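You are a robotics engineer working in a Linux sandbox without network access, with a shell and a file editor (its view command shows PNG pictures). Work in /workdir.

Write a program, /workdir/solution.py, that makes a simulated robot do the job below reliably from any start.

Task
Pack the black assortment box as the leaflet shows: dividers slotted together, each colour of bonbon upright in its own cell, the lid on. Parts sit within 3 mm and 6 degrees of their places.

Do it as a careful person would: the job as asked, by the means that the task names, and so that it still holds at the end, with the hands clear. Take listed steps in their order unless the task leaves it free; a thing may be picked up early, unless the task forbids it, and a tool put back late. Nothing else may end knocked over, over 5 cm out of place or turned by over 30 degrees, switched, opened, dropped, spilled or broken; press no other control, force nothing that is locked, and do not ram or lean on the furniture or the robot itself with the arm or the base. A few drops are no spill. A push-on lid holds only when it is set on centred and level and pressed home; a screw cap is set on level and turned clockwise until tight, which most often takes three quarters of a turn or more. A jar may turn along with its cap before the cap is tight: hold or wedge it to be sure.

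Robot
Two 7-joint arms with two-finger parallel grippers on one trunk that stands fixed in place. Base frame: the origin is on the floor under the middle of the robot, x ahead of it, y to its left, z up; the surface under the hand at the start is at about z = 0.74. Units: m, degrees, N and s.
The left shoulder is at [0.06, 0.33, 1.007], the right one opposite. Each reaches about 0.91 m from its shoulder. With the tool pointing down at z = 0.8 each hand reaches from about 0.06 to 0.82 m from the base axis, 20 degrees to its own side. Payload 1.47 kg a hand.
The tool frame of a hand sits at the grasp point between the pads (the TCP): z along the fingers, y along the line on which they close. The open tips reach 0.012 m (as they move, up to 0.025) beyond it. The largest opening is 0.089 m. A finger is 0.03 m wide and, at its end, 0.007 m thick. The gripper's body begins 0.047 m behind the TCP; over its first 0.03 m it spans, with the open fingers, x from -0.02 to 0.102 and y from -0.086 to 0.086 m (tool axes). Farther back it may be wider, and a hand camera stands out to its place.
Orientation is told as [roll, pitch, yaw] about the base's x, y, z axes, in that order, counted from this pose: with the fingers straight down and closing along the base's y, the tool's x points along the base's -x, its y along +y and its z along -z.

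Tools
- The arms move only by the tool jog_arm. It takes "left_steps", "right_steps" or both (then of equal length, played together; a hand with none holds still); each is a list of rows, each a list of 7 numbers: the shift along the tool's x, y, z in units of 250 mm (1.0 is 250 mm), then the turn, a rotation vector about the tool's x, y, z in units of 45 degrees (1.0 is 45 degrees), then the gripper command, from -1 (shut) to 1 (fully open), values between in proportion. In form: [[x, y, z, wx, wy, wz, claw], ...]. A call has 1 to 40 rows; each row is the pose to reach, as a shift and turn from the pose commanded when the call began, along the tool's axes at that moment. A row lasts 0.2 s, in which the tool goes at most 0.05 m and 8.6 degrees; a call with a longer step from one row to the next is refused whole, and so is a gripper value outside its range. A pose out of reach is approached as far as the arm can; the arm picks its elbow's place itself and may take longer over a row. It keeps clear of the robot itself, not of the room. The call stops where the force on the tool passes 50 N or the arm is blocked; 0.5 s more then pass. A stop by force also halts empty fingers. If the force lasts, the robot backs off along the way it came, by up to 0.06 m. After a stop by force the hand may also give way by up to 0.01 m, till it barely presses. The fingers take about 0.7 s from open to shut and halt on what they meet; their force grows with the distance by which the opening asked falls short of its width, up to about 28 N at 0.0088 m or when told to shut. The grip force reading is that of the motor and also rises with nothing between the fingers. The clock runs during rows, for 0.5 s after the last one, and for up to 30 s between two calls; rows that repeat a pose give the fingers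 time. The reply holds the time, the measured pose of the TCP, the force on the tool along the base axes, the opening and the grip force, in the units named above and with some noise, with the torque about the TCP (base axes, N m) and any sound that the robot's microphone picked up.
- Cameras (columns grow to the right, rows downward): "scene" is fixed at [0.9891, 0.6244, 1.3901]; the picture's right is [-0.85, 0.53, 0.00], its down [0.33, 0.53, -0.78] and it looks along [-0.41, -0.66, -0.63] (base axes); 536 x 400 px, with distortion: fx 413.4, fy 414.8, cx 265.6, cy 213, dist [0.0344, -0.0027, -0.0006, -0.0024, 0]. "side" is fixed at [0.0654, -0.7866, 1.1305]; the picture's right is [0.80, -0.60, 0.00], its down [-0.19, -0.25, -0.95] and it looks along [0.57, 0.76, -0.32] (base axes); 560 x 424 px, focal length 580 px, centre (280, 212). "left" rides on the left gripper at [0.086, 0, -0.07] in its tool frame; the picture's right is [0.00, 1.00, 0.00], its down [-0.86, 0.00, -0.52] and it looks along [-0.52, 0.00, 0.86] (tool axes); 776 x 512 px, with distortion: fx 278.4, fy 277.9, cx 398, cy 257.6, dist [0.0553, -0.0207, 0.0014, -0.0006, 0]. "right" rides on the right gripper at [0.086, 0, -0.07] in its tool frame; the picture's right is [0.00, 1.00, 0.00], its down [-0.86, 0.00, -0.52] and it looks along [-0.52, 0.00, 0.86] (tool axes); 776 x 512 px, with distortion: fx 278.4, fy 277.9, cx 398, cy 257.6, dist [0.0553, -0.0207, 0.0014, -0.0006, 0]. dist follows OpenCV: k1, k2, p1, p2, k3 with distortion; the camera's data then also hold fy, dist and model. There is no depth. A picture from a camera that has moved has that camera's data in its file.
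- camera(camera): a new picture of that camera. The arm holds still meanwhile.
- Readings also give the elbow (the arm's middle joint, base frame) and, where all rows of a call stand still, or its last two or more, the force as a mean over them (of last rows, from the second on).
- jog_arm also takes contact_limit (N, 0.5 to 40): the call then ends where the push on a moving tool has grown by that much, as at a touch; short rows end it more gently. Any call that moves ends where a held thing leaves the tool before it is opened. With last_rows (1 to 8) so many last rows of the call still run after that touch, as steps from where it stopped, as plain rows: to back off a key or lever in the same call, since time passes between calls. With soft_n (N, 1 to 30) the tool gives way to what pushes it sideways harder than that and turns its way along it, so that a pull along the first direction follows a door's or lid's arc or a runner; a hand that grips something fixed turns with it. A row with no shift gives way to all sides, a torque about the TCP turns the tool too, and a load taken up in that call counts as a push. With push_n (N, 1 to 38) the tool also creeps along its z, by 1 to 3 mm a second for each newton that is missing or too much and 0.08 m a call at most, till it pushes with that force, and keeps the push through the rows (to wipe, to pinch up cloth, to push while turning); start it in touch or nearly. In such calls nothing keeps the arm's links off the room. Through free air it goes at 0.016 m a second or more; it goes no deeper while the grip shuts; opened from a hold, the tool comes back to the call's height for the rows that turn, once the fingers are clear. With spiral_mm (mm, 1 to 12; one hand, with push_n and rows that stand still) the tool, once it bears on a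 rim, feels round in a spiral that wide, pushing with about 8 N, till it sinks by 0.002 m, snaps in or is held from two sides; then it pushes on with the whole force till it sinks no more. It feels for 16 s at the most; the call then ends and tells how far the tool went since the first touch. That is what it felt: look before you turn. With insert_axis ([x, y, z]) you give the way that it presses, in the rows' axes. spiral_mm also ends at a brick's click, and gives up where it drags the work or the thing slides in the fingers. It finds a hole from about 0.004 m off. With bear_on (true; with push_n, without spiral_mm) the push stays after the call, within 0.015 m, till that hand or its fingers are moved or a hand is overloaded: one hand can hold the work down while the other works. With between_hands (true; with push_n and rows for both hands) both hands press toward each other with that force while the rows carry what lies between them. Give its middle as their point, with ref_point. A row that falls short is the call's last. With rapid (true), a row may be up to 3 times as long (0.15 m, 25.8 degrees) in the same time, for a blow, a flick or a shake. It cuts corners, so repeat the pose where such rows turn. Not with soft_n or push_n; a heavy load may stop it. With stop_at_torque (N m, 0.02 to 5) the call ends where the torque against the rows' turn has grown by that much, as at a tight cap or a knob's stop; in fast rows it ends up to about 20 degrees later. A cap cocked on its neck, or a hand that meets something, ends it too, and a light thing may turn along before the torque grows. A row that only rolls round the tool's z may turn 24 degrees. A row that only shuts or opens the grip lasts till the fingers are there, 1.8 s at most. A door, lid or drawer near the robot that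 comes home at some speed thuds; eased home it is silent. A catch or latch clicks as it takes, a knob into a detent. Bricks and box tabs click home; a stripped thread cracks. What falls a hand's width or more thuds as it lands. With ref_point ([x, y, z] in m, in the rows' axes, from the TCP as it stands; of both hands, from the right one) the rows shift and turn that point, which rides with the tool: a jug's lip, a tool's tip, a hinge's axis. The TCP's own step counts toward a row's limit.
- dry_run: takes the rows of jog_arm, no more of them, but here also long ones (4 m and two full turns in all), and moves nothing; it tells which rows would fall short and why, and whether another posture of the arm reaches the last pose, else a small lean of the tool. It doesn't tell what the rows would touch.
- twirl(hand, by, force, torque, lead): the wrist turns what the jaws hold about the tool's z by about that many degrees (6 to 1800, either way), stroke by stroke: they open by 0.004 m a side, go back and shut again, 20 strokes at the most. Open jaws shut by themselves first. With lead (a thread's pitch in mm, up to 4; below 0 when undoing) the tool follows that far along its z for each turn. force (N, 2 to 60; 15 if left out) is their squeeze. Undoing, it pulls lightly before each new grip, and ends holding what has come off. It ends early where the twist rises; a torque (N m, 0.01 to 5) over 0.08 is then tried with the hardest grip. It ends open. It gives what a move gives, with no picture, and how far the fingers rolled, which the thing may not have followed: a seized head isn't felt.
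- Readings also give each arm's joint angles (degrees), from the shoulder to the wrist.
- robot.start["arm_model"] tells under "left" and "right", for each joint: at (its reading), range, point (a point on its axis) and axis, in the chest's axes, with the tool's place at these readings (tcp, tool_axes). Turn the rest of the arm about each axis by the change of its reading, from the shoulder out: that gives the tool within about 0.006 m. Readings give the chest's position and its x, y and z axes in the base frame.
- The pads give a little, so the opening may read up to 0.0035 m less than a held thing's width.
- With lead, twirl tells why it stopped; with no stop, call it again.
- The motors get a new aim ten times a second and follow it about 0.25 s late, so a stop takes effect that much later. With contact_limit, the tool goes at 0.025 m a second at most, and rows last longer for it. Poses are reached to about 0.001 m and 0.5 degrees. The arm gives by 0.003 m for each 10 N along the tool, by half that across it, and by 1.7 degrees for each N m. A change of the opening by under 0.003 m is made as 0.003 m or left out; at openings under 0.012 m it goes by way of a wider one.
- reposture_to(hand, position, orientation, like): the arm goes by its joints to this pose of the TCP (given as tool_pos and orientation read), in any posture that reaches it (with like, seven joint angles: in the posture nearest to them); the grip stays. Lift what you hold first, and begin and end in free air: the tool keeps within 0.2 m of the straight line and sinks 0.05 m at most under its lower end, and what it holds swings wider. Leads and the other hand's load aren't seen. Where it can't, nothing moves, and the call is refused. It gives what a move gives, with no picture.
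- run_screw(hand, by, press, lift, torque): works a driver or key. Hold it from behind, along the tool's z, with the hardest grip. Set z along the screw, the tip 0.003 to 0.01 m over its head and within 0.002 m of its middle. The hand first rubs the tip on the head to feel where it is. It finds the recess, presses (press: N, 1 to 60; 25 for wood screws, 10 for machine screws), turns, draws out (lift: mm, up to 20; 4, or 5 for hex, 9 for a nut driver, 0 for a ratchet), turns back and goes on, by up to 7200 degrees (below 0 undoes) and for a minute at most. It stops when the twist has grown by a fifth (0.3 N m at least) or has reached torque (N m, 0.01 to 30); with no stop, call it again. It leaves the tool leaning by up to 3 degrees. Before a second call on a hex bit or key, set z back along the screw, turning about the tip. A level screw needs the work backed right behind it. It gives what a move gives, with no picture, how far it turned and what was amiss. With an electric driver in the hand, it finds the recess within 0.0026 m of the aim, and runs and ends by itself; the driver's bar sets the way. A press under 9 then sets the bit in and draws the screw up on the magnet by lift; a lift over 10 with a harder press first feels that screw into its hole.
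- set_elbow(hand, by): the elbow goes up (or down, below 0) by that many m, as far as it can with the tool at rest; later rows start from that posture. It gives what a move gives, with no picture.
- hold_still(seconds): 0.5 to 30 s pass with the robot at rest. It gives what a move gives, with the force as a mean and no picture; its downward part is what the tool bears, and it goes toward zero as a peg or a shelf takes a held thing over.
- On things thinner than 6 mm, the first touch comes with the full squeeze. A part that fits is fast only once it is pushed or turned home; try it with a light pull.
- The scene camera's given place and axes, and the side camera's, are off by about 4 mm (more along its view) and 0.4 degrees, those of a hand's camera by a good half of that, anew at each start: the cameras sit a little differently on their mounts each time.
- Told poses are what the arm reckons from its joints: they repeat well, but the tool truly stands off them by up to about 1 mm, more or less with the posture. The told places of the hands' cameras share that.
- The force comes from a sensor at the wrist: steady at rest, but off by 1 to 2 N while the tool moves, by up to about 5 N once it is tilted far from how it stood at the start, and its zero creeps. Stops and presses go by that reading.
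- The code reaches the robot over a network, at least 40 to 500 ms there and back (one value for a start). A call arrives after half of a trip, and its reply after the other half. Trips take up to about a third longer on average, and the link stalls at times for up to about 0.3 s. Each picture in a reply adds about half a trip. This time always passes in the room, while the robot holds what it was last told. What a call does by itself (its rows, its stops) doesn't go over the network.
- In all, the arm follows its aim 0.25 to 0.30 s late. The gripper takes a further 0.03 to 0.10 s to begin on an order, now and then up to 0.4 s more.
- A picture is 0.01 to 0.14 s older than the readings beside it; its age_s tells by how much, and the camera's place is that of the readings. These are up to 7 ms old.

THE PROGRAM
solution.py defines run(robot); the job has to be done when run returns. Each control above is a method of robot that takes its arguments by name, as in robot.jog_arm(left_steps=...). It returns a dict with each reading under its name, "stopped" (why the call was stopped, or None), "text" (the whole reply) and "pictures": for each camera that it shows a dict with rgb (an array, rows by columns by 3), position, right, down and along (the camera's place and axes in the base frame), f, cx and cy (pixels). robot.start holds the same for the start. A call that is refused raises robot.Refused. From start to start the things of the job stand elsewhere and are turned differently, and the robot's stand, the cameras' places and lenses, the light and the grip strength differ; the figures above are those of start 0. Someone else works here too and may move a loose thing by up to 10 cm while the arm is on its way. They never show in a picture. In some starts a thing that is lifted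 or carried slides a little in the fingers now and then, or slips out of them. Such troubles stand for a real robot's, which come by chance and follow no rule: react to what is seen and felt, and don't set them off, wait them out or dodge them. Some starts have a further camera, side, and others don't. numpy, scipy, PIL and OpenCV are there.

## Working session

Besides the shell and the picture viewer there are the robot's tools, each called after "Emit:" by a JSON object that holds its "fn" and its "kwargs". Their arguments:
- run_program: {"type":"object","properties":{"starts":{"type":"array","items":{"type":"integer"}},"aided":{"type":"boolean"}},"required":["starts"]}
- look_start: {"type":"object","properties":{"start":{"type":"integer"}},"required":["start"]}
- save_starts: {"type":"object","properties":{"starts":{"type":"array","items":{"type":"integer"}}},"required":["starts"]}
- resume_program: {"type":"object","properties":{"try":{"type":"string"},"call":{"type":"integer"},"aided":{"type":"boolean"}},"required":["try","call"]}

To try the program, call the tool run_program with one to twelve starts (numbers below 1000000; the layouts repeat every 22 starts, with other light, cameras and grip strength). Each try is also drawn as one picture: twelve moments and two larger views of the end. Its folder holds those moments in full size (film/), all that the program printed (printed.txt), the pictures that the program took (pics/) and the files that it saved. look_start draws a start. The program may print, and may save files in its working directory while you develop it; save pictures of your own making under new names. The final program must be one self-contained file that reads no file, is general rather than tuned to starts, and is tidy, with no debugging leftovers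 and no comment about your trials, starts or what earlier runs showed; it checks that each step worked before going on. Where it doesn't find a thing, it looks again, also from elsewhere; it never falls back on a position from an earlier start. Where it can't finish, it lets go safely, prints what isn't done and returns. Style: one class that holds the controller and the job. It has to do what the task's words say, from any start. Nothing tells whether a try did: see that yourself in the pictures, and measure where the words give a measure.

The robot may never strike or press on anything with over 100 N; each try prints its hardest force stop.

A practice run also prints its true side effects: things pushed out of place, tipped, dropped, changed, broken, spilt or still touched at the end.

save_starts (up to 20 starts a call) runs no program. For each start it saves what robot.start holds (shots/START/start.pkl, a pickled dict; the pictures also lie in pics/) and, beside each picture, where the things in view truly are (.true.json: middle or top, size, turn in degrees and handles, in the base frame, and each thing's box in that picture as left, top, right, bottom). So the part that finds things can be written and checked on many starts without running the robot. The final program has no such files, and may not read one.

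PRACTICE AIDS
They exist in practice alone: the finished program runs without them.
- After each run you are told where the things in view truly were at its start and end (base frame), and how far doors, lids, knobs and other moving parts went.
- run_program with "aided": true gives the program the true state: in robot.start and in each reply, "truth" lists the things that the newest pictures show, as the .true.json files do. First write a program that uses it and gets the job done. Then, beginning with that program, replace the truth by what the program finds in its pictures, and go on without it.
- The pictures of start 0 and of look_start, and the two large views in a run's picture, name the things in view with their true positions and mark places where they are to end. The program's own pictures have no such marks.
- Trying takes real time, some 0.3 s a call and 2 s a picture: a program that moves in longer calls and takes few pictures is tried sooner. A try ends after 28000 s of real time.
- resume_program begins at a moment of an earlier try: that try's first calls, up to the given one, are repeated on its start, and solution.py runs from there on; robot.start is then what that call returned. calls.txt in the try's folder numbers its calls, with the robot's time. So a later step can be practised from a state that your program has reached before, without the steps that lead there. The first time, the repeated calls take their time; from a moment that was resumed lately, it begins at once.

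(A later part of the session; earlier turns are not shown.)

```bash
cd /workdir; cat src/control.py
```

```text
# The leaflet: each part with its seat in the frame of the box, whose x runs to the right and y to the back.

CELLS = {name: frame((column * PITCH, row * PITCH, FLOOR + DOME_HEIGHT))
         for row, names in [(0.5, ('cherry', 'lime', 'lemon')), (-0.5, ('coconut', 'apricot', 'espresso'))]
         for column, name in zip((-1, 0, 1), names)}
STEPS = [('long divider', frame(FLOOR * Z)),
         *(('short divider', frame((side * PITCH / 2, 0, FLOOR)) @ turn(Z, 90)) for side in (-1, 1)),
         *CELLS.items(),
         ('lid', frame(LID_SEAT * Z))]


# The robot

HANDS = {'left': 1, 'right': -1}
DOWN = turn(Y, 180)
ARM, WRIST_BACK, WRIST_SIDE = 0.6488, 0.247, 0.076
EASY_JOINTS = [35, -20, -35, 125, -15, 70, 0]
TRAVEL_HEIGHT = TABLE + 0.064
HOVER = 0.05

# Rounds of places from which both hands look over the table: forward, sideways, height, yaw and tilt.
ROUNDS = [[(0.50, 0.26, 0.98, 0, 0), (0.54, 0.24, 0.98, 0, 26), (0.65, 0.33, 1.01, 0, 26)],
          [(0.42, 0.16, 0.95, 0, 10), (0.52, 0.14, 0.95, 0, 20), (0.60, 0.20, 0.97, 0, 26)],
          [(0.42, 0.42, 0.95, 0, 10), (0.52, 0.45, 0.95, 0, 20), (0.62, 0.42, 0.97, 0, 26)]]

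BODY_POINTS = np.array([(x, s * y, z) for s in (-1, 0, 1) for x, y, z in [
    (-0.02, 0.07, -0.05), (0.02, 0.07, -0.05), (0.06, 0.03, -0.047), (0.102, 0.03, -0.047), (0.11, 0.03, -0.1),
    (-0.04, 0.04, -0.09), (-0.065, 0.04, -0.13), (0.05, 0.05, -0.15), (-0.05, 0.05, -0.22), (0.05, 0.05, -0.22)]])


def finger_points(gap):
    """Points on the outside of the fingers, in the tool frame."""
    sections = [(0.008, 0, 0), (0.008, 0.007, 0), (0.015, 0, 0.008), (0.015, 0.007, 0.008),
                (0.016, 0.014, 0.02), (0.02, 0.028, 0.045)]
    return np.array([(s * x, t * (gap / 2 + y), tip_depth(gap) - z)
                     for x, y, z in sections for s in (-1, 0, 1) for t in (-1, 1)])


def pointing(place, yaw, tilt=0.0):
    """A tool pose: fingers down, turned by yaw, then tilted so that the camera's side rises."""
    return frame(place) @ turn(Z, yaw) @ turn(Y, tilt) @ DOWN


def raised(pose, by):
    return frame(by * Z) @ pose


def with_tips_at(tool, gap, height):
    """A tool pose, raised or lowered until the fingers' lowest point is at this height."""
    return raised(tool, height - apply(tool, finger_points(gap))[:, 2].min())


def posture(hand, tool):
    """The reach that is left at a tool pose, the wrist's twist there and the bearing of the arm."""
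    arm = tool[:3, 3] - WRIST_BACK * tool[:3, 2] - (0.06, 0.33 * HANDS[hand], 1.007)
    x, y, z = arm @ tool[:3, :3]
    return Record(spare=ARM - np.hypot(z, np.hypot(x, y) - WRIST_SIDE), twist=bearing((x, y)), bearing=bearing(arm))


def shortfall(value, wanted):
    """0 where a value is as large as wanted, 1 where it is zero, and steeply more below that."""
    return max(0.0, 1 - value / wanted) ** 2 + 100 * max(0.0, -value / wanted)


# Grips. Each has the tool's pose in the thing's frame, the openings to come with and to ask for, and
# the width that is then held. A thing held in a makeshift grip can't go into the box just so.

def grip_at(tips, wide, tight, width, cost, hands=tuple(HANDS), makeshift=False):
    return Record(pose=tips @ frame(-tip_depth(width) * Z), wide=wide, tight=tight, width=width,
                  cost=cost, hands=hands, makeshift=makeshift)


def lid_grips():
    """The bow, across its width or else from end to end."""
    return [grip_at(pointing((0, 0, LID_TOP + 0.003 + lift), yaw, tilt), wide, 0.0, width, cost + tilt / 30)
            for yaws, wide, width, cost in [((0, 180), 0.042, 0.018, 0), ((90, 270), 0.075, 0.052, 0.5)]
            for yaw in yaws for tilt in range(0, 45, 4) for lift in [0.008 * np.sin(np.radians(tilt))]]


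def face_grips(name):
    """A divider's upper half; a short one beside its middle, where the long one will cross it."""
    offsets = (-0.0195, 0.0195) if name == 'short divider' else (0.0,)
    return [grip_at(pointing((x, 0, HIGH - 0.011 + 0.008 * np.sin(np.radians(abs(tilt)))), yaw, tilt),
                    0.02, 0.0, THICK, abs(tilt) / 30 + 0.5 * (x * (90 - yaw) < 0))
            for x in offsets for yaw in (0, 180) for tilt in (-12, -6, 0, 6, 12, 18)]


def edge_grips(divider):
    """A lying divider, lightly by its long edges, so that the other hand can get at its top."""
    down = -np.sign(divider.pose[2, 1]) * Y
    offsets = (0.018, 0.03) if divider.name == 'short divider' else (0.037, 0.05)
    return [grip_at(frame(way * x * X + THICK / 2 * down + HIGH / 2 * Z, np.c_[np.cross(side * Z, down), side * Z, down]),
                    0.031, 0.019, HIGH, 0.0, (hand,), True)
            for hand, side in HANDS.items() for x in offsets for way in (-1, 1)]


def bonbon_grips(bonbon):
    """Gently round the middle; a toppled one from so far to one side that the wrist can right it."""
    def round_middle(tool, cost, makeshift):
        return grip_at(tool @ frame(0.003 * Z), 0.044, 0.025, 2 * DOME, cost, makeshift=makeshift)

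    if lean(bonbon.pose) < 38:
        return [round_middle(pointing((0, 0, 0), yaw, tilt), abs(tilt) / 30, False)
                for yaw in range(0, 360, 15) for tilt in (-16, -8, 0, 8, 16, 24)]
    return [round_middle(inv(bonbon.pose) @ pointing(bonbon.pose[:3, 3], bearing(bonbon.pose[:, 2]) + yaw, tilt), cost, True)
            for yaw, tilt, cost in [(0, 50, 0), (0, 44, 0.5), (0, 38, 1.5), (180, -20, 0), (180, -14, 0.5), (180, -8, 1.5)]]


def grips_for(thing):
    if thing.name in DIVIDERS:
        return face_grips(thing.name) if lean(thing.pose) < 42 else edge_grips(thing)
    return lid_grips() if thing.name == 'lid' else bonbon_grips(thing)


class Packer:
    """Drives the robot through the leaflet's steps."""

    def __init__(self, robot):
        self.robot = robot
        self.readings, self.tool = {}, {}
        self.read(robot.start)
        self.aim = dict(self.tool)
        self.gap = dict.fromkeys(HANDS, OPEN)
        self.mount = dict.fromkeys(HANDS, CAMERA)
        self.told = {hand: inv(self.tool[hand]) @ told_camera(robot.start['pictures'][hand]) for hand in HANDS}
        self.box = self.to_tall = self.to_low = None
        self.sightings, self.last_seen, self.bad_grips = [], {}, []
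        self.loads, self.done = {}, []

    # Moving

    def read(self, reply):
        self.readings.update(reply)
        for hand in HANDS:
            axes = Rotation.from_euler('xyz', self.readings[hand + '_orientation'], degrees=True).as_matrix()
            self.tool[hand] = frame(self.readings[hand + '_tool_pos'], axes) @ DOWN

    def path(self, hand, goal, step=0.045, start=None):
        """Poses on the straight way to a goal, turning the way that the wrist allows."""
        start = self.aim[hand] if start is None else start
        yaw = wrap(bearing(goal[:, 1]) - bearing(start[:, 1]))
        if abs(yaw) > 5 or apart(start, goal) > 0.15:
            now, then = posture(hand, start), posture(hand, goal)
            twist = HANDS[hand] * self.readings[hand + '_joint angles'][6]
            expected = then.twist - twist + wrap(then.bearing - now.bearing)
            yaw = expected + wrap(yaw - expected)
        rest = Rotation.from_matrix((inv(start) @ turn(Z, -yaw) @ goal)[:3, :3]).as_rotvec(degrees=True)
        count = int(max(apart(start, goal) / step, (abs(yaw) + norm(rest)) / 8)) + 1
        return [frame(start[:3, 3] + share * (goal - start)[:3, 3],
                      (turn(Z, share * yaw) @ start @ turn(unit(rest), share * norm(rest)))[:3, :3])
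                for share in np.arange(1, count + 1) / count]

    def jog(self, paths, **options):
        """Plays a list of poses for each hand named; False if the arm was stopped or fell short.

        Rows count from the pose last commanded. That pose is kept in self.aim and drawn toward
        the measured one, which averages out the joints' friction.
        """
        count, before = max(map(len, paths.values())), dict(self.aim)
        for first in range(0, count, 40):
            steps = {}
            for hand, poses in paths.items():
                part = (poses + poses[-1:] * count)[first:min(first + 40, count)]
                steps[hand + '_steps'] = [
                    [*map(float, move[:3, 3] / 0.25),
                     *map(float, Rotation.from_matrix(move[:3, :3]).as_rotvec(degrees=True) / 45),
                     float(2 * self.gap[hand] / OPEN - 1)] for move in inv(self.aim[hand]) @ part]
                self.aim[hand] = part[-1]
            self.read(self.robot.jog_arm(**steps, **options))
            if self.readings['stopped'] or any(apart(self.aim[hand], self.tool[hand]) > 0.02 for hand in paths):
                break
        arrived = not self.readings['stopped']
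        for hand in paths:
            error = inv(self.aim[hand]) @ self.tool[hand]
            twist = Rotation.from_matrix(error[:3, :3]).as_rotvec(degrees=True)
            touching = norm(self.readings[hand + '_wrist_force']) > 2.5 and norm(error[:3, 3]) < 0.012
            if self.readings['stopped'] or (not touching and (norm(error[:3, 3]) > 0.003 or norm(twist) > 1.5)):
                self.aim[hand], arrived = self.tool[hand], False
            elif not touching and apart(before[hand], self.aim[hand]) > 0.002:
                self.aim[hand] = self.aim[hand] @ frame(0.3 * error[:3, 3]) @ turn(twist, 0.3)
        return arrived

    def move(self, hand, goal, step=0.045, **options):
        return self.jog({hand: self.path(hand, goal, step)}, **options)

    def settle(self, hand, goal, tolerance):
        """Takes out what the joints' friction left of the way to a goal; False if the hand can't get there."""
        for _ in range(4):
            error = (goal - self.tool[hand])[:3, 3]
            if (abs(error) < tolerance).all() or self.readings['stopped']:
                break
            self.move(hand, frame(0.6 * error) @ self.aim[hand] if norm(error) < 0.0015 else goal, contact_limit=5)
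        return apart(goal, self.tool[hand]) < 0.0025

    def set_gap(self, hand, gap):
        self.gap[hand] = gap
        self.jog({hand: [self.aim[hand]]})

    def glide(self, hand, goal):
        """Goes up, over everything on the table and round the leaflet, and down to a pose."""
        hanging = 0.0 if hand not in self.loads else 0.04 if self.loads[hand].name == 'lid' else 0.012

        def above(pose):
            lowest = apply(pose, np.r_[finger_points(self.gap[hand]), BODY_POINTS])[:, 2].min()
            return raised(pose, max(0.0, TRAVEL_HEIGHT + hanging - lowest))

        def leeway(pose):
            return min(self.room(pose), posture(hand, pose).spare)

        start = self.aim[hand]
        if norm((goal - start)[:2, 3]) < 0.02 and goal[:3, 0] @ start[:3, 0] > 0.97:
            arrived = self.move(hand, goal, 0.02)
        else:
            poses = [above(pose) for pose in self.path(hand, above(goal), 0.04, above(start))]
            bow = np.sin(np.pi * np.arange(1, len(poses) + 1) / len(poses))
            for back in np.arange(0, 0.16, 0.02):
                detour = [frame(-back * share * X) @ pose for share, pose in zip(bow, poses)]
                if min(map(leeway, detour)) >= min(0.015, leeway(poses[0]), leeway(poses[-1])) - 0.002:
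                    break
            way = self.path(hand, above(start), 0.016) + [above(start)] + detour + detour[-1:]
            way += self.path(hand, goal, 0.02, way[-1])
            arrived = self.jog({hand: [frame((a + (b - a) * k / count)[:3, 3], b[:3, :3])
                                       for a, b in zip([start] + way, way)
                                       for count in [int(apart(a, b) / 0.047) + 1] for k in range(1, count + 1)]})
        return arrived or (not self.readings['stopped'] and apart(goal, self.tool[hand]) < 0.03 and self.move(hand, goal, 0.02))

    def travel(self, hand, goal):
        """Glides to a pose; where the arm falls short, it tries once more from an easy posture."""
        if self.glide(hand, goal):
            return True
        if self.readings['stopped']:
            return False
        self.rest(hand)
        return self.glide(hand, goal)

    def twist_of(self, hand):
        return abs(np.subtract(self.readings[hand + '_joint angles'], EASY_JOINTS))

    def unwind(self, hand, place):
        """Brings an arm that has got twisted, or has fallen short of a place, there in its easy posture."""
        if self.twist_of(hand).max() > 55 or norm(self.tool[hand][:3, 3] - place) > 0.03:
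            if self.tool[hand][2, 3] < 0.9:
                self.move(hand, raised(self.tool[hand], 0.1))
            with suppress(self.robot.Refused):
                self.read(self.robot.reposture_to(hand=hand, position=list(place), orientation=[0, 0, 180], like=EASY_JOINTS))
            self.aim[hand] = self.tool[hand]

    def rest(self, hand):
        home = (0.38, 0.46 * HANDS[hand], 0.98)
        if apart(self.tool[hand], frame(home)) > 0.03:
            self.glide(hand, pointing(home, 180))
        self.unwind(hand, home)

    def park(self, but=None):
        """Rests the hands; one that is needed next only if its shoulder has got twisted."""
        for hand in HANDS:
            if hand != but or self.twist_of(hand)[:3].max() > 75:
                self.rest(hand)

    # Looking

    def look(self, hand):
        picture = self.robot.camera(camera=hand)['pictures'][hand]
        self.tool[hand] = told_camera(picture) @ inv(self.told[hand])
        return make_view(picture, self.tool[hand], self.mount[hand], self.readings[hand + '_finger_gap'])

    def look_down(self, hand, place, height):
        """A view from straight over a place on the table, with the hand held as is easiest."""
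        def cost(tool):
            return self.strain(hand, tool) + abs(lean(tool) - 165) / 40 - 0.2 * tool[:3, 0] @ self.aim[hand][:3, 0]

        eye = np.array((*place[:2], TABLE + height))
        tools = [pointing((0, 0, 0), yaw, tilt) for yaw in range(0, 360, 30) for tilt in (5, 15, 25)]
        self.park(but=hand)
        self.travel(hand, min((frame(eye - apply(tool, CAMERA[:3, 3])) @ tool for tool in tools), key=cost))
        return self.look(hand)

    def survey(self, stations):
        """The views of both hands from a round of places."""
        views = {hand: [] for hand in HANDS}
        for x, y, z, yaw, tilt in stations:
            self.jog({hand: self.path(hand, pointing((x, side * y, z), 180 + side * yaw, tilt))
                      for hand, side in HANDS.items()})
            for hand, side in HANDS.items():
                if tilt == 0:
                    self.unwind(hand, (x, side * y, z))
                views[hand].append(self.look(hand))
        return views

    def get_bearings(self):
        """Calibrates the hand cameras, finds the box and the parts, and maps what is in the way."""
        views = []
        first = {hand: make_view(self.robot.start['pictures'][hand], self.tool[hand], CAMERA, OPEN) for hand in HANDS}
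        for stations in ROUNDS:
            for hand, seen in self.survey(stations).items():
< truncated lines 298-423 >
...S)
                + 3 * sum(apart(tool, bad) < 0.008 and abs(tool[:3, 1] @ bad[:3, 1]) > 0.9 for bad in self.bad_grips))

    def plan(self, thing, grips, places):
        """The cheapest hand, grip and place in the box for a thing."""
        plans = [Record(name=thing.name, hand=hand, grip=grip, cost=cost + self.strain(hand, thing.pose @ grip.pose))
                 for grip in grips for cost in [grip.cost + self.crowding(thing, grip)] for hand in grip.hands]
        best = None
        for plan in sorted(plans, key=lambda plan: plan.cost):
            if best and plan.cost > best.cost + 0.3:
                break
            if not plan.grip.makeshift:
                cost, plan.place = min(((self.strain(plan.hand, self.box @ place @ plan.grip.pose), place)
                                        for place in places), key=lambda pair: pair[0])
                plan.cost += cost
            best = plan if not best or plan.cost < best.cost else best
        return best

    # Taking and letting go

    def fetch(self, name, places):
        """Finds a thing and gets it into a hand so that it can go to one of the places."""
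        for _ in range(12):
            thing = self.locate(name)
            plan = self.plan(thing, grips_for(thing), places)
            if plan.cost > 40:
                self.forget(thing)
                continue
            self.park(but=plan.hand)
            load = self.take(thing, plan)
            if load and load.grip.makeshift:
                load = self.hand_over(load, places) if name in DIVIDERS else None
                if not load:
                    self.start_afresh(name, plan.hand)
            if load:
                return load
        raise RuntimeError(f'the {name} could not be gripped')

    def take(self, thing, plan, in_sight=1.0):
        """Studies a thing from above and again with the fingers round it, then grips it. Returns the load."""
        hand, grip = plan.hand, plan.grip
        self.gap[hand] = grip.wide
        if not self.travel(hand, thing.pose @ grip.pose @ frame(-HOVER * Z)):
            self.bad_grips.append(thing.pose @ grip.pose)
            return None
        view = self.look(hand)
        seen = self.confirm(thing, view, in_sight)
        if not seen:
            return None
        if self.crowding(seen, grip) > self.crowding(thing, grip) + 2:
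            self.remember(seen)
            return None
        goal = seen.pose @ grip.pose @ frame(-0.005 * (grip.width == HIGH) * Z)
        near = self.path(hand, goal @ frame(-0.032 * Z), 0.01)
        reached = self.jog({hand: near + self.path(hand, goal, 0.005, near[-1])}, contact_limit=4)
        seen = self.study(seen, [view, self.look(hand)], grip)
        if seen.share < 0.55 * in_sight:
            self.forget(*self.sightings_of(thing))
        elif seen.pose[:3, 2] @ thing.pose[:3, 2] < 0.96:
            self.remember(seen)
        elif reached and self.close_on(hand, seen.pose @ grip.pose, grip):
            self.forget(*self.sightings_of(seen))
            self.loads[hand] = changed(plan, held=self.squared(inv(self.tool[hand]) @ seen.pose, grip))
            return self.loads[hand]
        else:
            self.remember(seen)
            self.bad_grips.append(seen.pose @ grip.pose)
        self.let_go(hand, grip.wide)
        return None

    def confirm(self, thing, view, in_sight):
        """The thing as a close view shows it, if it is still where it was thought to be."""
        near = [other for other in self.notice(view) if other.name == thing.name and apart(other.pose, thing.pose) < 0.015]
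        seen = refine(thing, [view], (8, 5, 3, 2))
        if thing.name in FLAVOURS:
            seen = near[0] if near else best_stance(seen, [view])
            if seen.share > 0.55 and apart(seen.pose, thing.pose) < 0.015 and (near or has_its_colour(seen, view)):
                return changed(seen, pose=frame(seen.pose[:3, 3], thing.pose[:3, :3]))
        elif seen.share > 0.65 * in_sight and seen.doubt[0] < 0.0015 and apart(seen.pose, thing.pose) < 0.012:
            return seen
        self.forget(*self.sightings_of(thing))
        if near:
            self.remember(near[0])
        return None

    @staticmethod
    def study(thing, views, grip):
        if thing.name in FLAVOURS:
            return best_stance(thing, views)
        seen = refine(thing, views)
        return right_way_up(seen, views) if grip.width == HIGH else seen

    def close_on(self, hand, goal, grip):
        """Centres the fingers and closes them; True if they then hold the thing's width."""
        if grip.width == HIGH:
            self.settle(hand, goal @ frame(-0.004 * Z), 0.001)
            self.move(hand, goal @ frame(0.002 * Z), 0.0008, contact_limit=1.5)
        elif not self.settle(hand, goal, 0.001):
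            return False
        self.set_gap(hand, grip.tight)
        return self.holding(hand, grip)

    def holding(self, hand, grip):
        gap = self.readings[hand + '_finger_gap']
        return max(grip.tight + 0.0008, grip.width - 0.004) < gap < grip.width + 0.003

    @staticmethod
    def squared(held, grip):
        """A pose in the hand once the fingers have centred the thing and squared it up."""
        meant = inv(grip.pose)
        change = Rotation.from_matrix(held[:3, :3] @ meant[:3, :3].T).as_rotvec(degrees=True)
        return frame((held[0, 3], meant[1, 3], held[2, 3]), (turn(Y, change[1]) @ meant)[:3, :3])

    def hand_over(self, load, places):
        """Passes a divider that is held by its edges to the other hand, which takes it by its faces."""
        giver, side = load.hand, HANDS[load.hand]
        taker = next(hand for hand in HANDS if hand != giver)
        self.move(giver, self.aim[giver] @ frame(-0.012 * Z), 0.004)
        meeting = frame((0.46, 0.015 * side, TABLE + 0.12)) @ turn(X, -45 * side) @ pointing((0, 0, 0), 180)
        if not self.holding(giver, load.grip) or not self.travel(giver, meeting) or not self.holding(giver, load.grip):
            return None
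        thing = Record(name=load.name, pose=self.tool[giver] @ load.held, hidden=0.0)
        grips = [changed(grip, hands=(taker,)) for grip in face_grips(load.name) for tool in [thing.pose @ grip.pose]
                 if tool[0, 0] > 0.98 and abs(tool[0, 3] - meeting[0, 3]) > 0.03]
        passed = self.take(thing, self.plan(thing, grips, places), in_sight=0.55)
        self.forget(*self.sightings_of(thing))
        if passed:
            self.let_go(giver, 0.034)
        self.rest(giver if passed else taker)
        return passed

    def let_go(self, hand, gap):
        self.loads.pop(hand, None)
        self.set_gap(hand, gap)
        self.move(hand, self.aim[hand] @ frame(-0.045 * Z), 0.015)

    def set_down(self, load):
        """Stands a held thing on a free spot of the table, as upright as the wrist allows."""
        hand, spots = load.hand, table_grid(0.02).reshape(-1, 3)
        free = np.min([read_map(self.to_low, spots)] + [distance_to(thing, spots) for thing in self.obstacles()], 0)
        spot = spots[np.argmax(free.clip(0, 0.09) - 0.15 * norm(spots - (0.48, self.tool[hand][1, 3], TABLE), axis=1))]
        origin = spot + 0.016 * (load.name in FLAVOURS) * Z
        tools = [pointing((0, 0, 0), yaw, tilt) for yaw in range(0, 360, 30) for tilt in range(-20, 55, 5)]
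        goal = min((frame(origin - (tool @ load.held)[:3, 3]) @ tool for tool in tools),
                   key=lambda tool: self.strain(hand, tool) + lean(tool @ load.held) / 8 - lean(tool) / 100)
        if self.travel(hand, raised(goal, 0.015)):
            self.move(hand, raised(goal, -0.006), 0.0015, contact_limit=2)

    def empty(self, hand):
        """Sets down what a hand still holds and opens it."""
        load = self.loads.get(hand)
        if load and self.holding(hand, load.grip):
            self.set_down(load)
        if load:
            self.let_go(hand, load.grip.wide)

    def start_afresh(self, name, hand):
        """After a slip or a failed try: frees the hand and looks for the thing where it was last."""
        self.empty(hand)
        self.last_seen[name] = self.tool[hand][:3, 3]
        self.search(name, self.last_seen[name])

    # Putting things into the box

    def carry(self, load, height):
        """Brings a load over its place and sees how it lies in the hand. Returns the box's pose, or None."""
        hand = load.hand
        if not self.travel(hand, self.over(self.box, load, height)) or not self.holding(hand, load.grip):
            return None
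        view = self.look(hand)
        if load.name not in FLAVOURS:
            slack = (3, 2, 2, 2, 2, 1) if load.name == 'lid' else (3, 0.3, 0.7, 0, 0, 0.3)
            held = fit_thing(load.name, load.held, [changed(view, camera=self.mount[hand])], slack, (12, 6, 3, 2))
            load.held = held.pose if held.share > 0.6 else load.held
        box = self.refit_box(view)
        return box.pose if box.seen or load.name == 'lid' else None

    @staticmethod
    def over(box, load, height):
        """The tool pose that holds a load at this height over its place."""
        return raised(box @ load.place, height) @ inv(load.held)

    def slide_home(self, load, shifts, force):
        """Lowers a divider or the lid into its seat, a little to one side wherever it meets the rim."""
        hand = load.hand
        for shift in shifts:
            box = self.carry(load, 0.034)
            if box is None:
                return False
            aim = frame((box @ load.place)[:3, :3] @ (*shift, 0) / 1000) @ box
            self.move(hand, self.over(aim, load, 0.021), 0.005)
            self.move(hand, self.over(aim, load, -0.005), 0.0015, contact_limit=3)
            if (self.tool[hand] - self.over(aim, load, 0))[2, 3] < 0.012:
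                self.move(hand, raised(self.aim[hand], -0.014), 0.002, contact_limit=force)
                if (self.tool[hand] - self.over(aim, load, 0))[2, 3] < 0.007:
                    self.let_go(hand, load.grip.width + 0.012)
                    return self.is_seated(load)
        return False

    def is_seated(self, load):
        """Whether the top of a divider or of the lid is where it belongs, seen from one side or else the other."""
        for aside in sorted(apply(self.box @ load.place, [-0.03 * Y, 0.03 * Y]), key=norm):
            view = self.look_down(load.hand, aside, 0.2)
            if load.name == 'lid':
                seat, slack = self.box @ load.place, (2, 2, 3, 1, 2, 2)
            else:
                seat, slack = self.refit_box(view).pose @ load.place, (0.7, 0.7, 3, 0, 3, 1)
            seen = fit_thing(load.name, seat, [view], slack, hidden=HIGH)
            if seen.share > 0.65 and abs(seen.pose - seat)[:3, 3].max() < 0.004 and lean(seen.pose) < 5:
                return True
        return False

    def drop_in(self, load):
        """Lets a bonbon go with the finger tips just over the dividers, as no cell has room for them."""
        hand = load.hand
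        box = self.carry(load, 0.036)
        if box is None:
            return False
        goal = with_tips_at(self.over(box, load, 0), load.grip.width, box[2, 3] + FLOOR + HIGH + 0.0018)
        self.move(hand, goal, 0.004, contact_limit=4)
        if not self.settle(hand, goal, (0.0005, 0.0005, 0.001)) or not self.holding(hand, load.grip):
            return False
        self.let_go(hand, 0.03)
        return self.centre_bonbons(hand, [load.name])

    def centre_bonbons(self, hand, names):
        """Looks down into these cells and pushes each bonbon to the middle; False if one doesn't stand there."""
        misses = 0
        for _ in range(4 + len(names)):
            middle = apply(self.box, np.mean([CELLS[name][:3, 3] for name in names], 0))
            view = self.look_down(hand, middle + (-0.02 * misses, 0, 0), 0.18)
            seats = self.refit_box(view).pose @ [CELLS[name] for name in names]
            found = [find_in_cell(name, seat, view) for name, seat in zip(names, seats)]
            if not all(found):
                misses += 1
                if misses == 2:
                    return False
                continue
            offset, seat = max((((seen.pose - seat)[:3, 3] * (1, 1, 0), seat) for seen, seat in zip(found, seats)),
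                               key=lambda pair: norm(pair[0]))
            if norm(offset) < 0.002:
                break
            hand = self.nudge(seat[:3, 3], offset)
        return True

    def nudge(self, middle, offset):
        """Pushes a bonbon back by its offset with one finger tip, just over the dividers. Returns the hand used."""
        gap, height = 0.026, HIGH - DOME_HEIGHT + 0.0012
        hand, tool = min(((hand, with_tips_at(pointing(middle + offset, bearing(offset) + side), gap, middle[2] + height))
                          for hand in HANDS for side in (-90, 90)), key=lambda pair: self.strain(*pair))
        push = offset + unit(offset) * (gap / 2 - np.sqrt(DOME ** 2 - height ** 2))
        self.park(but=hand)
        self.gap[hand] = gap
        if self.travel(hand, raised(tool, 0.015)) and self.move(hand, tool, 0.003, contact_limit=3):
            self.settle(hand, tool, 0.0006)
            self.move(hand, frame(-push) @ self.aim[hand], 0.001, contact_limit=3)
        self.move(hand, frame(0.02 * Z + 0.004 * unit(offset)) @ self.aim[hand], 0.005)
        return hand

    def put(self, name, seat):
        """One step of the leaflet, tried afresh until the part is seen in its seat."""
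        yaws = range(0, 360, 30 if name in FLAVOURS else 180)
        for _ in range(6):
            load = self.fetch(name, [seat @ turn(Z, yaw) for yaw in yaws])
            if name in FLAVOURS:
                placed = self.drop_in(load)
            elif name in DIVIDERS:
                placed = self.slide_home(load, [(0, 0), (1.1, 0), (-1.1, 0), (2.4, 0), (-2.4, 0)], 6)
            else:
                placed = self.slide_home(load, [(0, 0), (1.5, 1.5), (-1.5, -1.5), (1.5, -1.5), (-1.5, 1.5)], 16)
            if placed:
                return
            self.start_afresh(name, load.hand)
        raise RuntimeError(f'the {name} would not go into its place')

    def pack(self):
        """Follows the leaflet; where a step can't be finished, lets go and tells what is left."""
        try:
            self.get_bearings()
            for name, seat in STEPS:
                if name == 'lid' and not self.centre_bonbons('left', list(CELLS)):
                    raise RuntimeError('a bonbon no longer stands in its cell')
                self.put(name, seat)
                self.done.append((name, seat))
        except (RuntimeError, self.robot.Refused) as trouble:
            print(f'Stopped: {trouble}. Not done: ' + ', '.join(name for name, _ in STEPS[len(self.done):]) + '.')
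        if self.to_tall is not None:
            for hand in HANDS:
                self.empty(hand)
            self.park()


def run(robot):
    Packer(robot).pack()
```

```bash
cd /workdir; sed -n 296,425p src/control.py
```

```text
        for stations in ROUNDS:
            for hand, seen in self.survey(stations).items():
                if stations is ROUNDS[0]:
                    seen.insert(0, first[hand])
                    self.mount[hand] = fit_mount(seen)
                views += [changed(view, camera=view.tool @ self.mount[hand]) for view in seen]
            if self.find_box(views):
                break
        else:
            raise RuntimeError('the box was not found')

        grid, bare = table_grid(MAP_CELL), bare_table(views)
        big = ~bare & ~within(self.box, (0.11, 0.075), grid) & (grid[..., 0] > 0.55)
        self.to_tall = distance_map(big & (distance_map(distance_map(~big) > 0.075) < 0.105))
        for view in views:
            self.notice(view)
        for thing in self.obstacles():
            if thing.name in FLAVOURS:
                bare |= norm(grid[..., :2] - thing.pose[:2, 3], axis=2) < 0.028
        self.to_low = distance_map(~bare)

    def find_box(self, views):
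        boxes = good((box for view in views for box in find_boxes(view)), 0, 0)
        if boxes:
            self.box = frame((*boxes[0].pose[:2, 3], TABLE)) @ turn(Z, bearing(boxes[0].pose[:, 0]) % 180 - 180)
        return bool(boxes)

    def refit_box(self, view):
        """The box as this hand sees it from where it stands, or else as it was last seen."""
        box = fit_thing('box', self.box, [view], (2.5, 2.5, 0.8, 0, 0, 0.8), (7, 4, 2, 2))
        if box.share < 0.33 or box.count < 30:
            return Record(pose=self.box, seen=False)
        if box.count >= 100:
            self.box = frame((*box.pose[:2, 3], TABLE), box.pose[:3, :3])
        return Record(pose=box.pose, seen=True)

    def is_open_table(self, points):
        return (read_map(self.to_tall, points) > 0) & ~within(self.box, BOX_OUTSIDE, points)

    def notice(self, view):
        """Notes the loose things that a view shows, and returns them."""
        things = [thing for thing in find_dividers(view) + find_lids(view) + find_bonbons(view, self.is_open_table)
                  if self.is_open_table(thing.pose[:3, 3])]
        for thing in things:
            same = self.sightings_of(thing)
            thing.range = apart(view.camera, thing.pose)
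            nearest = min([thing] + same, key=lambda seen: seen.range - 0.05 * (seen is thing))
            self.forget(*same)
            self.sightings.append(changed(nearest, votes=thing.share ** 3 + sum(old.votes for old in same)))
        return things

    def remember(self, thing):
        """Notes a thing that has been studied closely, so that no mere glance overrules it."""
        self.forget(*self.sightings_of(thing))
        self.sightings.append(changed(thing, range=0.0, votes=20.0))

    def sightings_of(self, thing):
        return [seen for seen in self.sightings if seen.name == thing.name and apart(seen.pose, thing.pose) < 0.022]

    def forget(self, *things):
        self.sightings = [seen for seen in self.sightings if all(seen is not thing for thing in things)]

    def obstacles(self):
        """The box, what is in it, and the loose things that were seen clearly."""
        return ([Record(name='box', pose=self.box)] + [Record(name=name, pose=self.box @ seat) for name, seat in self.done]
                + [seen for seen in self.sightings if seen.votes > 0.5])

    def search(self, name, place):
        """Looks from two sides for a thing that has fallen, or has been moved, near a place."""
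        hand = 'left' if place[1] > -0.02 else 'right'
        views = [self.look_down(hand, place + shift, 0.23) for shift in [(-0.035, -0.035, 0), (0.035, 0.035, 0)]]
        if not self.refit_box(views[1]).seen:
            self.find_box(views)
        self.go_through(name, views)

    def go_through(self, name, views):
        """Notes what views of one hand show, and a divider of this name that is out of its holder."""
        known = [thing for thing in self.obstacles() if thing.name in DIVIDERS]
        fallen = find_fallen(name, views, known, lambda points: read_map(self.to_tall, points) > 0) if name in DIVIDERS else []
        for view in views:
            self.notice(view)
        for divider in fallen:
            heights = [seen.pose[2, 3] - divider.pose[2, 3] for seen in self.sightings_of(divider) if seen.hidden]
            if lean(divider.pose) > 10 or not any(abs(height) < 0.003 for height in heights):
                self.remember(divider)

    def locate(self, name):
        """The surest sighting of a thing; without one, looks where it was last and then all over the table."""
        def surest(votes):
            return max((seen for seen in self.sightings if seen.name == name and seen.votes > votes),
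                       key=lambda seen: seen.votes, default=None)

        if not surest(0.6) and name in self.last_seen:
            self.search(name, self.last_seen[name])
        for stations, votes in zip(ROUNDS, (0.6, 0.6, 0.0)):
            if not surest(votes):
                self.park()
                for views in self.survey(stations).values():
                    self.go_through(name, views)
        if not surest(0.0):
            raise RuntimeError(f'the {name} was not found')
        self.last_seen[name] = surest(0.0).pose[:3, 3]
        return surest(0.0)

    # Planning

    def room(self, tool):
        """How far the hand is from the leaflet, which leans back, and from other big things."""
        points = apply(tool, BODY_POINTS)
        return read_map(self.to_tall, points - 0.3 * (points[:, 2:] - TABLE) * X).min() - MAP_CELL

    def strain(self, hand, tool):
        """The cost of a tool pose for an arm: reach, twist and room."""
        low, high = posture(hand, tool), posture(hand, tool @ frame(-HOVER * Z))
        return (3 * shortfall(min(low.spare, high.spare) - 0.003, 0.025) + 2 * shortfall(165 - abs(low.twist), 70)
                + 4 * shortfall(self.room(tool) - 0.002, 0.04) - 1.5 * min(low.spare, 0.15)
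                + shortfall(apply(tool, BODY_POINTS)[:, 2].min() - TABLE - 0.03, 0.025))

    def crowding(self, thing, grip):
        """The cost of the hand coming near other things in a grip, or of trying a failed grip again."""
        tool = thing.pose @ grip.pose
        fingers, body = apply(tool, finger_points(grip.wide)), apply(tool, BODY_POINTS)
        others = [other for other in self.obstacles() if other.name != thing.name or apart(other.pose, thing.pose) > 0.022]
        nearest = min(distance_to(other, np.r_[fingers, body]).min() for other in others)
        low = np.maximum(read_map(self.to_low, fingers), fingers[:, 2] - TABLE - 0.014)
        return (5 * (1 - min(nearest, 0.016) / 0.016) ** 2 + 4 * (1 - low / 0.014).clip(0).mean()
                + 2 * shortfall(fingers[:, 2].min() - TABLE + 0.004, 0.01)
                + (np.degrees(tool[2, 1]) / 5) ** 2 * (thing.name in FLAVOURS)
                + 3 * sum(apart(tool, bad) < 0.008 and abs(tool[:3, 1] @ bad[:3, 1]) > 0.9 for bad in self.bad_grips))
```

```bash
cd /workdir; sed -n 1,300p src/vision.py
```

```text
"""Packs the black assortment box: the dividers, a bonbon in each cell, then the lid.

Lengths are in metres and angles in degrees. A pose is a 4 x 4 matrix. The frame of the box, a
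divider or the lid lies in the middle of its foot with x along its length; that of a bonbon lies
in the middle of its dome. Things are found with the hand cameras: roughly by their colour, then
exactly by fitting the edges of their shape to the pictures.
"""
from contextlib import suppress
from itertools import product
from types import SimpleNamespace as Record

import cv2
import numpy as np
from numpy.linalg import inv, norm
from scipy.spatial.transform import Rotation

# The table and the things of the job.
TABLE = 0.74
AREA, MAP_CELL = np.array([(0.26, -0.75), (1.10, 0.60)]), 0.004
BOX_INSIDE, BOX_OUTSIDE, BOX_FLANGE = (0.0619, 0.041), (0.0648, 0.0437), 0.0489
FLOOR, RIM, PITCH = 0.0062, 0.022, 0.042
DIVIDERS = {'long divider': 0.123, 'short divider': 0.081}
THICK, HIGH, BEVEL = 0.0024, 0.022, 0.0007
HOLDER_FLOOR, HOLDER_DEPTH, SLAB = 0.004, 0.008, 0.008
DOME, DOME_HEIGHT, CUP_TOP = 0.014, 0.012, -0.0013
LID_TOP, BOW_TOP, LID_SEAT = 0.0338, 0.0496, 0.006

# Half the length, half the width and the height of each thing with corners.
BLOCKS = {'box': (*BOX_OUTSIDE, RIM), 'lid': (0.069, 0.048, LID_TOP),
          **{name: (length / 2, THICK / 2, HIGH) for name, length in DIVIDERS.items()}}

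# Tones are log red/green, log green/blue and log brightness, each relative to the wood.
GREY = np.array([-0.11, -0.19])
FLAVOURS = {'cherry': (0.80, -0.12, -0.35), 'lime': (-0.32, 0.57, -0.28),
            'lemon': (0.00, 0.85, -0.1), 'coconut': (-0.10, -0.16, 0.2),
            'apricot': (0.38, 0.51, -0.12), 'espresso': (0.12, -0.08, -0.8),
            'rose': (0.25, -0.33, -0.05), 'blueberry': (0.15, -0.75, -0.15)}

# What grows across an edge, going outward, as weights of red, green and blue.
FROM_DARK, FROM_GOLD, FROM_RED, ANY = (0.5, 0.4, 0.1), (-0.5, -0.4, 0.9), (-0.9, 0.6, 0.3), (0, 0, 0)

X, Y, Z = np.eye(3)
OPEN = 0.0887


def changed(record, **changes):
    return Record(**{**vars(record), **changes})


# Geometry

def frame(place=(0, 0, 0), axes=np.eye(3)):
    pose = np.eye(4)
    pose[:3, :3], pose[:3, 3] = axes, place
    return pose


def turn(axis, angle):
    return frame(axes=Rotation.from_rotvec(np.radians(angle) * axis).as_matrix())


def apply(pose, points):
    return np.asarray(points) @ pose[:3, :3].T + pose[:3, 3]


def unit(vectors):
    return vectors / (norm(vectors, axis=-1, keepdims=True) + 1e-12)


def wrap(angle):
    return (angle + 180) % 360 - 180


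def bearing(vector):
    return np.degrees(np.arctan2(vector[1], vector[0]))


def lean(pose):
    """The angle between a thing's z axis and the vertical."""
    return np.degrees(np.arccos(np.clip(pose[2, 2], -1, 1)))


def apart(a, b):
    return norm(a[:3, 3] - b[:3, 3])


def tip_depth(gap):
    """How far the finger tips reach beyond the TCP at this opening."""
    return np.sqrt(0.05 ** 2 - (gap / 2 - 0.0105) ** 2) - 0.0249


CAMERA = frame((0.086, 0, -0.07), np.array([(0, 1, 0), (-0.8559, 0, -0.5172), (-0.5172, 0, 0.8559)]).T)


# Pictures

def told_camera(picture):
    axes = np.array([picture['right'], picture['down'], picture['along']]).T
    return frame(picture['position'], Rotation.from_matrix(axes).as_matrix())


def make_view(picture, tool, mount, gap):
    """A hand camera's picture with its lens, its place, its tones and the part clear of the fingers."""
    view = Record(focal=np.array([picture['f'], picture.get('fy', picture['f'])]),
                  centre=np.array([picture['cx'], picture['cy']]),
                  dist=np.array(picture.get('dist', np.zeros(5)), float),
                  image=cv2.GaussianBlur(picture['rgb'].astype(np.float32), (0, 0), 0.6),
                  tool=tool, camera=mount, gap=gap)
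    view.clear = np.zeros(view.image.shape[:2], np.uint8)
    view.clear[3:int(view.centre[1] + 0.7 * view.focal[1]), 3:-3] = 1
    tip, half = tip_depth(gap), gap / 2
    sections = [[(0.0155, half, 0.0075, tip), (0.017, half, 0.008, tip - 0.02)],
                [(0.017, half, 0.012, tip - 0.018), (0.017, half, 0.018, tip - 0.04)],
                [(0.014, half, 0.02, tip - 0.038), (0.018, 0.004, 0.052, -0.056)]]
    for side, section in product((-1, 1), sections):
        corners = [(s * x, side * (y + t * width), z) for x, y, width, z in section for s in (-1, 1) for t in (0, 1)]
        cv2.fillConvexPoly(view.clear, cv2.convexHull(project(view, corners).round().astype(np.int32)), 0)
    view.camera = tool @ mount
    logs = np.log(view.image + 4) - wood_colour(view)
    view.tone = np.dstack([-np.diff(logs), logs.max(2)]).astype(np.float32)
    return view


def wood_colour(view):
    """The log colour of the table top: the commonest hue near that of wood."""
    pixels = view.image[::4, ::4][view.clear[::4, ::4] > 0]
    logs = np.log(pixels[pixels[:, 1] >= min(50, np.median(pixels[:, 1]))] + 4)
    hues, hue = -np.diff(logs), np.array([0.17, 0.28])
    for radius in (0.22, 0.12, 0.07, 0.05):
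        distance = norm(hues - hue, axis=1)
        near = distance <= max(radius, distance.min())
        hue = np.median(hues[near], 0)
    return np.median(logs[near], 0)


def project(view, points):
    local = (np.asarray(points) - view.camera[:3, 3]) @ view.camera[:3, :3]
    x, y = (local[..., k] / np.maximum(local[..., 2], 1e-3) for k in (0, 1))
    k1, k2, p1, p2, k3 = view.dist
    r = np.minimum(x * x + y * y, 3.0)
    gain = 1 + r * (k1 + r * (k2 + r * k3))
    bent = np.stack([x * gain + 2 * p1 * x * y + p2 * (r + 2 * x * x),
                     y * gain + 2 * p2 * x * y + p1 * (r + 2 * y * y)], -1)
    return np.clip(bent * view.focal + view.centre, -5000, 5000)


def on_level(view, pixels, height):
    """Where the rays through these pixels meet the level plane at this height."""
    lens = np.array([(view.focal[0], 0, view.centre[0]), (0, view.focal[1], view.centre[1]), (0, 0, 1)])
    flat = cv2.undistortPoints(np.array(pixels, float).reshape(-1, 1, 2), lens, view.dist).reshape(-1, 2)
    rays = np.c_[flat, np.ones(len(flat))] @ view.camera[:3, :3].T
    return view.camera[:3, 3] + rays * (view.camera[2, 3] - height) / np.maximum(-rays[:, 2:], 0.05)


def sample(image, pixels):
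    """The image at these pixels, 0 outside it."""
    flat = pixels.reshape(-1, 1, 2).astype(np.float32)
    parts = [cv2.remap(image, flat[k:k + 30000], None, cv2.INTER_LINEAR) for k in range(0, len(flat), 30000)]
    return np.concatenate(parts or [image[:0, 0, None]]).reshape(pixels.shape[:-1] + image.shape[2:])


def patches(view, mask, height):
    """The patches of a mask that are wholly in sight, as rectangles on the level plane at this height."""
    bridge = 1 + 2 * int(np.ceil(0.004 * view.focal[0] / (view.camera[2, 3] - height)))
    mask = cv2.morphologyEx(mask.astype(np.uint8), cv2.MORPH_CLOSE, np.ones((bridge, bridge), np.uint8)) & view.clear
    inside = cv2.erode(view.clear, np.ones((3, 3), np.uint8))
    for contour in cv2.findContours(mask, cv2.RETR_LIST, cv2.CHAIN_APPROX_NONE)[0]:
        if len(contour) < 40 or not inside[contour[:, 0, 1], contour[:, 0, 0]].all():
            continue
        outline = on_level(view, contour[:, 0], height)[:, :2]
        middle, sides, yaw = cv2.minAreaRect(outline.astype(np.float32))
        if ((AREA[0] < middle) & (middle < AREA[1])).all():
            yield Record(length=max(sides), width=min(sides),
                         pose=frame((*middle, TABLE)) @ turn(Z, yaw + 90 * (sides[1] > sides[0])))


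def table_grid(step):
    x, y = np.meshgrid(*(np.arange(low, high, step) for low, high in AREA.T), indexing='ij')
    return np.dstack([x, y, np.full_like(x, TABLE)])


# Shapes. Each gives the edges seen from an eye as rows of point, tangent, outward and colour change.

def edges_at(points, tangents, outward, change):
    return np.stack(np.broadcast_arrays(points, tangents, outward, change), 1)


def edge(start, end, outward, change, count):
    start, run = np.array(start, float), np.subtract(end, start)
    return edges_at(start + np.outer((np.arange(count) + 0.5) / count, run), unit(run), outward, change)


def finger_edges(gap):
    """The fingers in the frame in which the camera is meant to sit."""
    tip, parts = tip_depth(gap), []
    for side in (-1, 1):
        def at(x, y, z):
            return x / 1000, side * (gap / 2 + y / 1000), tip + z / 1000
        parts += [edge(at(-14.43, 0.07, -8), at(-14.43, 0.07, -26), -side * Y, FROM_DARK, 14),
                  edge(at(8, 0.19, -0.49), at(-8, 0.19, -0.49), -side * Y, FROM_DARK, 14),
                  edge(at(16.09, 6.92, -6), at(16.09, 6.92, -15), side * Y, FROM_DARK, 8),
                  edge(at(8.04, 13.9, -19), at(8.04, 13.9, -31), side * Y, FROM_DARK, 10),
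                  edge(at(13.74, 2.8, 0.67), at(13.74, 5.2, 0.67), Z, FROM_DARK, 8)]
    edges = np.concatenate(parts)
    edges[:, 0] -= CAMERA[:3, 3]
    edges[:, :3] = edges[:, :3] @ CAMERA[:3, :3]
    return edges


def box_edges(eye):
    parts = []
    for k, side in product((0, 1), (-1, 1)):
        out, along = side * (X, Y)[k], (Y, X)[k]
        foot = (0.071, BOX_FLANGE)[k]
        steps = [(BOX_OUTSIDE[k], 0.0201), (foot, 0.006), (foot, 0.0)]
        reach, height = max(steps, key=lambda step: (step[0] - eye @ out) / (eye[2] - step[1]))
        if k == 1 or reach < foot:
            middle = out * reach + Z * height
            parts.append(edge(middle - 0.036 * along, middle + 0.036 * along, out, FROM_DARK, 24))
        middle = out * BOX_INSIDE[k] + Z * (RIM if eye @ out > BOX_INSIDE[k] else FLOOR)
        for low, high in ([(-34, -9), (9, 34)], [(-54, -30), (-12, 12), (30, 54)])[k]:
            parts.append(edge(middle + along * low / 1000, middle + along * high / 1000, -out, FROM_DARK, 10))
    return np.concatenate(parts)


def block_edges(eye, low, high, change, counts):
    """The outline of an upright block between two corners."""
    middle, half = np.add(low, high) / 2, np.subtract(high, low) / 2
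    parts = []
    for k, s, t in product(range(3), (-1, 1), (-1, 1)):
        along, a, b = np.roll(np.eye(3), -k, 0) * [[1], [s], [t]]
        centre = middle + (a + b) * half
        if counts[k] and ((eye - centre) @ a > 0) != ((eye - centre) @ b > 0):
            parts.append(edge(centre - 0.9 * along * half, centre + 0.9 * along * half, a + b, change, counts[k]))
    return np.concatenate(parts)


def divider_edges(eye, length, hidden):
    """A divider's outline with its bevelled foot; where the foot is hidden, also the ends of its bright top."""
    corner = np.array((length / 2, THICK / 2, HIGH))
    edges = block_edges(eye, corner * (-1, -1, hidden / HIGH), corner, FROM_GOLD, (24, 4, 8 * (hidden < HIGH)))
    edges[:, 0, 0] *= np.interp(edges[:, 0, 2], (0, 0.001), (1 - 2 * BEVEL / length, 1))
    return np.r_[edges, block_edges(eye, corner * (-1, -1, 1), corner, FROM_GOLD, (0, 6, 0))] if hidden else edges


def lid_edges(eye):
    """The ribbon and the bow: the rest of the lid is clear."""
    parts = []
    for end, side in product((-1, 1), (-1, 1)):
        parts.append(edge((end * 0.036, side * 0.0039, LID_TOP), (end * 0.064, side * 0.0039, LID_TOP),
                          side * Y, FROM_RED, 10))
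        if side * eye[1] < 0.008:
            parts.append(edge((end * 0.014, side * 0.0077, BOW_TOP), (end * 0.02, side * 0.0077, BOW_TOP),
                              side * Y, FROM_RED, 4))
        if side > 0 and end * eye[0] < 0.06:
            parts.append(edge((end * 0.0692, -0.003, LID_TOP), (end * 0.0692, 0.003, LID_TOP), end * X, FROM_RED, 10))
    return np.concatenate(parts)


def bonbon_edges(eye, flavour):
    """The dome's outline, the foot of its paper cup and, where the dome is the lighter, the cup's rim."""
    sight, around = unit(eye), np.radians(np.arange(0, 360, 10))[:, None]
    across = unit(np.cross(sight, Z + 1e-3 * X))
    out = np.cos(around) * across + np.sin(around) * np.cross(across, sight)
    share = DOME / norm(eye)
    points = DOME * (share * sight + np.sqrt(1 - share ** 2) * out)
    parts = [edges_at(points, np.cross(sight, out), out, ANY)[points[:, 2] > CUP_TOP + 0.001]]
    out = np.cos(around) * X + np.sin(around) * Y
    for radius, height, way in [(0.0132, -DOME_HEIGHT, -Z), (0.0139, CUP_TOP, Z)][:1 + (flavour != 'espresso')]:
        points = radius * out + height * Z
        facing = (unit(eye - points) * out).sum(1) * (-1 if way[2] < 0 and eye[2] < height else 1)
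        parts.append(edges_at(points, np.cross(Z, out), way, FROM_DARK)[facing > 0.12])
    if abs(sight[2]) < 0.8:
        parts += [edge(side * 0.0134 * across - 0.011 * Z, side * 0.0143 * across - 0.002 * Z,
                       side * across, FROM_DARK, 3) for side in (-1, 1)]
    return np.concatenate(parts)


# Fitting

def edge_offsets(view, pixels, normals, change, reach):
    """How far along each normal the strongest edge of the right kind lies, and whether there is one."""
    steps = np.arange(-reach - 1.5, reach + 1.6, 0.5)
    profile = sample(view.image, pixels[:, None] + steps[:, None] * normals[:, None])
    slope = (profile[:, 4:] + profile[:, 3:-1] - profile[:, 1:-3] - profile[:, :-4]) / 2
    slope = np.where(change.any(1)[:, None], (slope * change[:, None]).sum(2), norm(slope, axis=2) / 1.4)
    best = slope[:, 1:-1].argmax(1) + 1
    before, peak, after = (slope[np.arange(len(best)), best + k] for k in (-1, 0, 1))
    offsets = steps[best + 2] + 0.25 * (before - after) / np.minimum(before - 2 * peak + after, -1e-6)
    found = (peak > 8) & (peak >= before) & (peak >= after)
    return np.where(found, offsets, 0), found


def fit(shape, pose, views, slack, reaches=(6, 4, 2, 2)):
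    """Moves a pose until the edges of its shape lie on those in the pictures.

    slack holds the expected error of the pose along (mm) and about (degrees) its own axes. The
    result also tells how many edge points were confirmed, their share of those in sight, and the
    doubt that is left about the place along each axis.
    """
```

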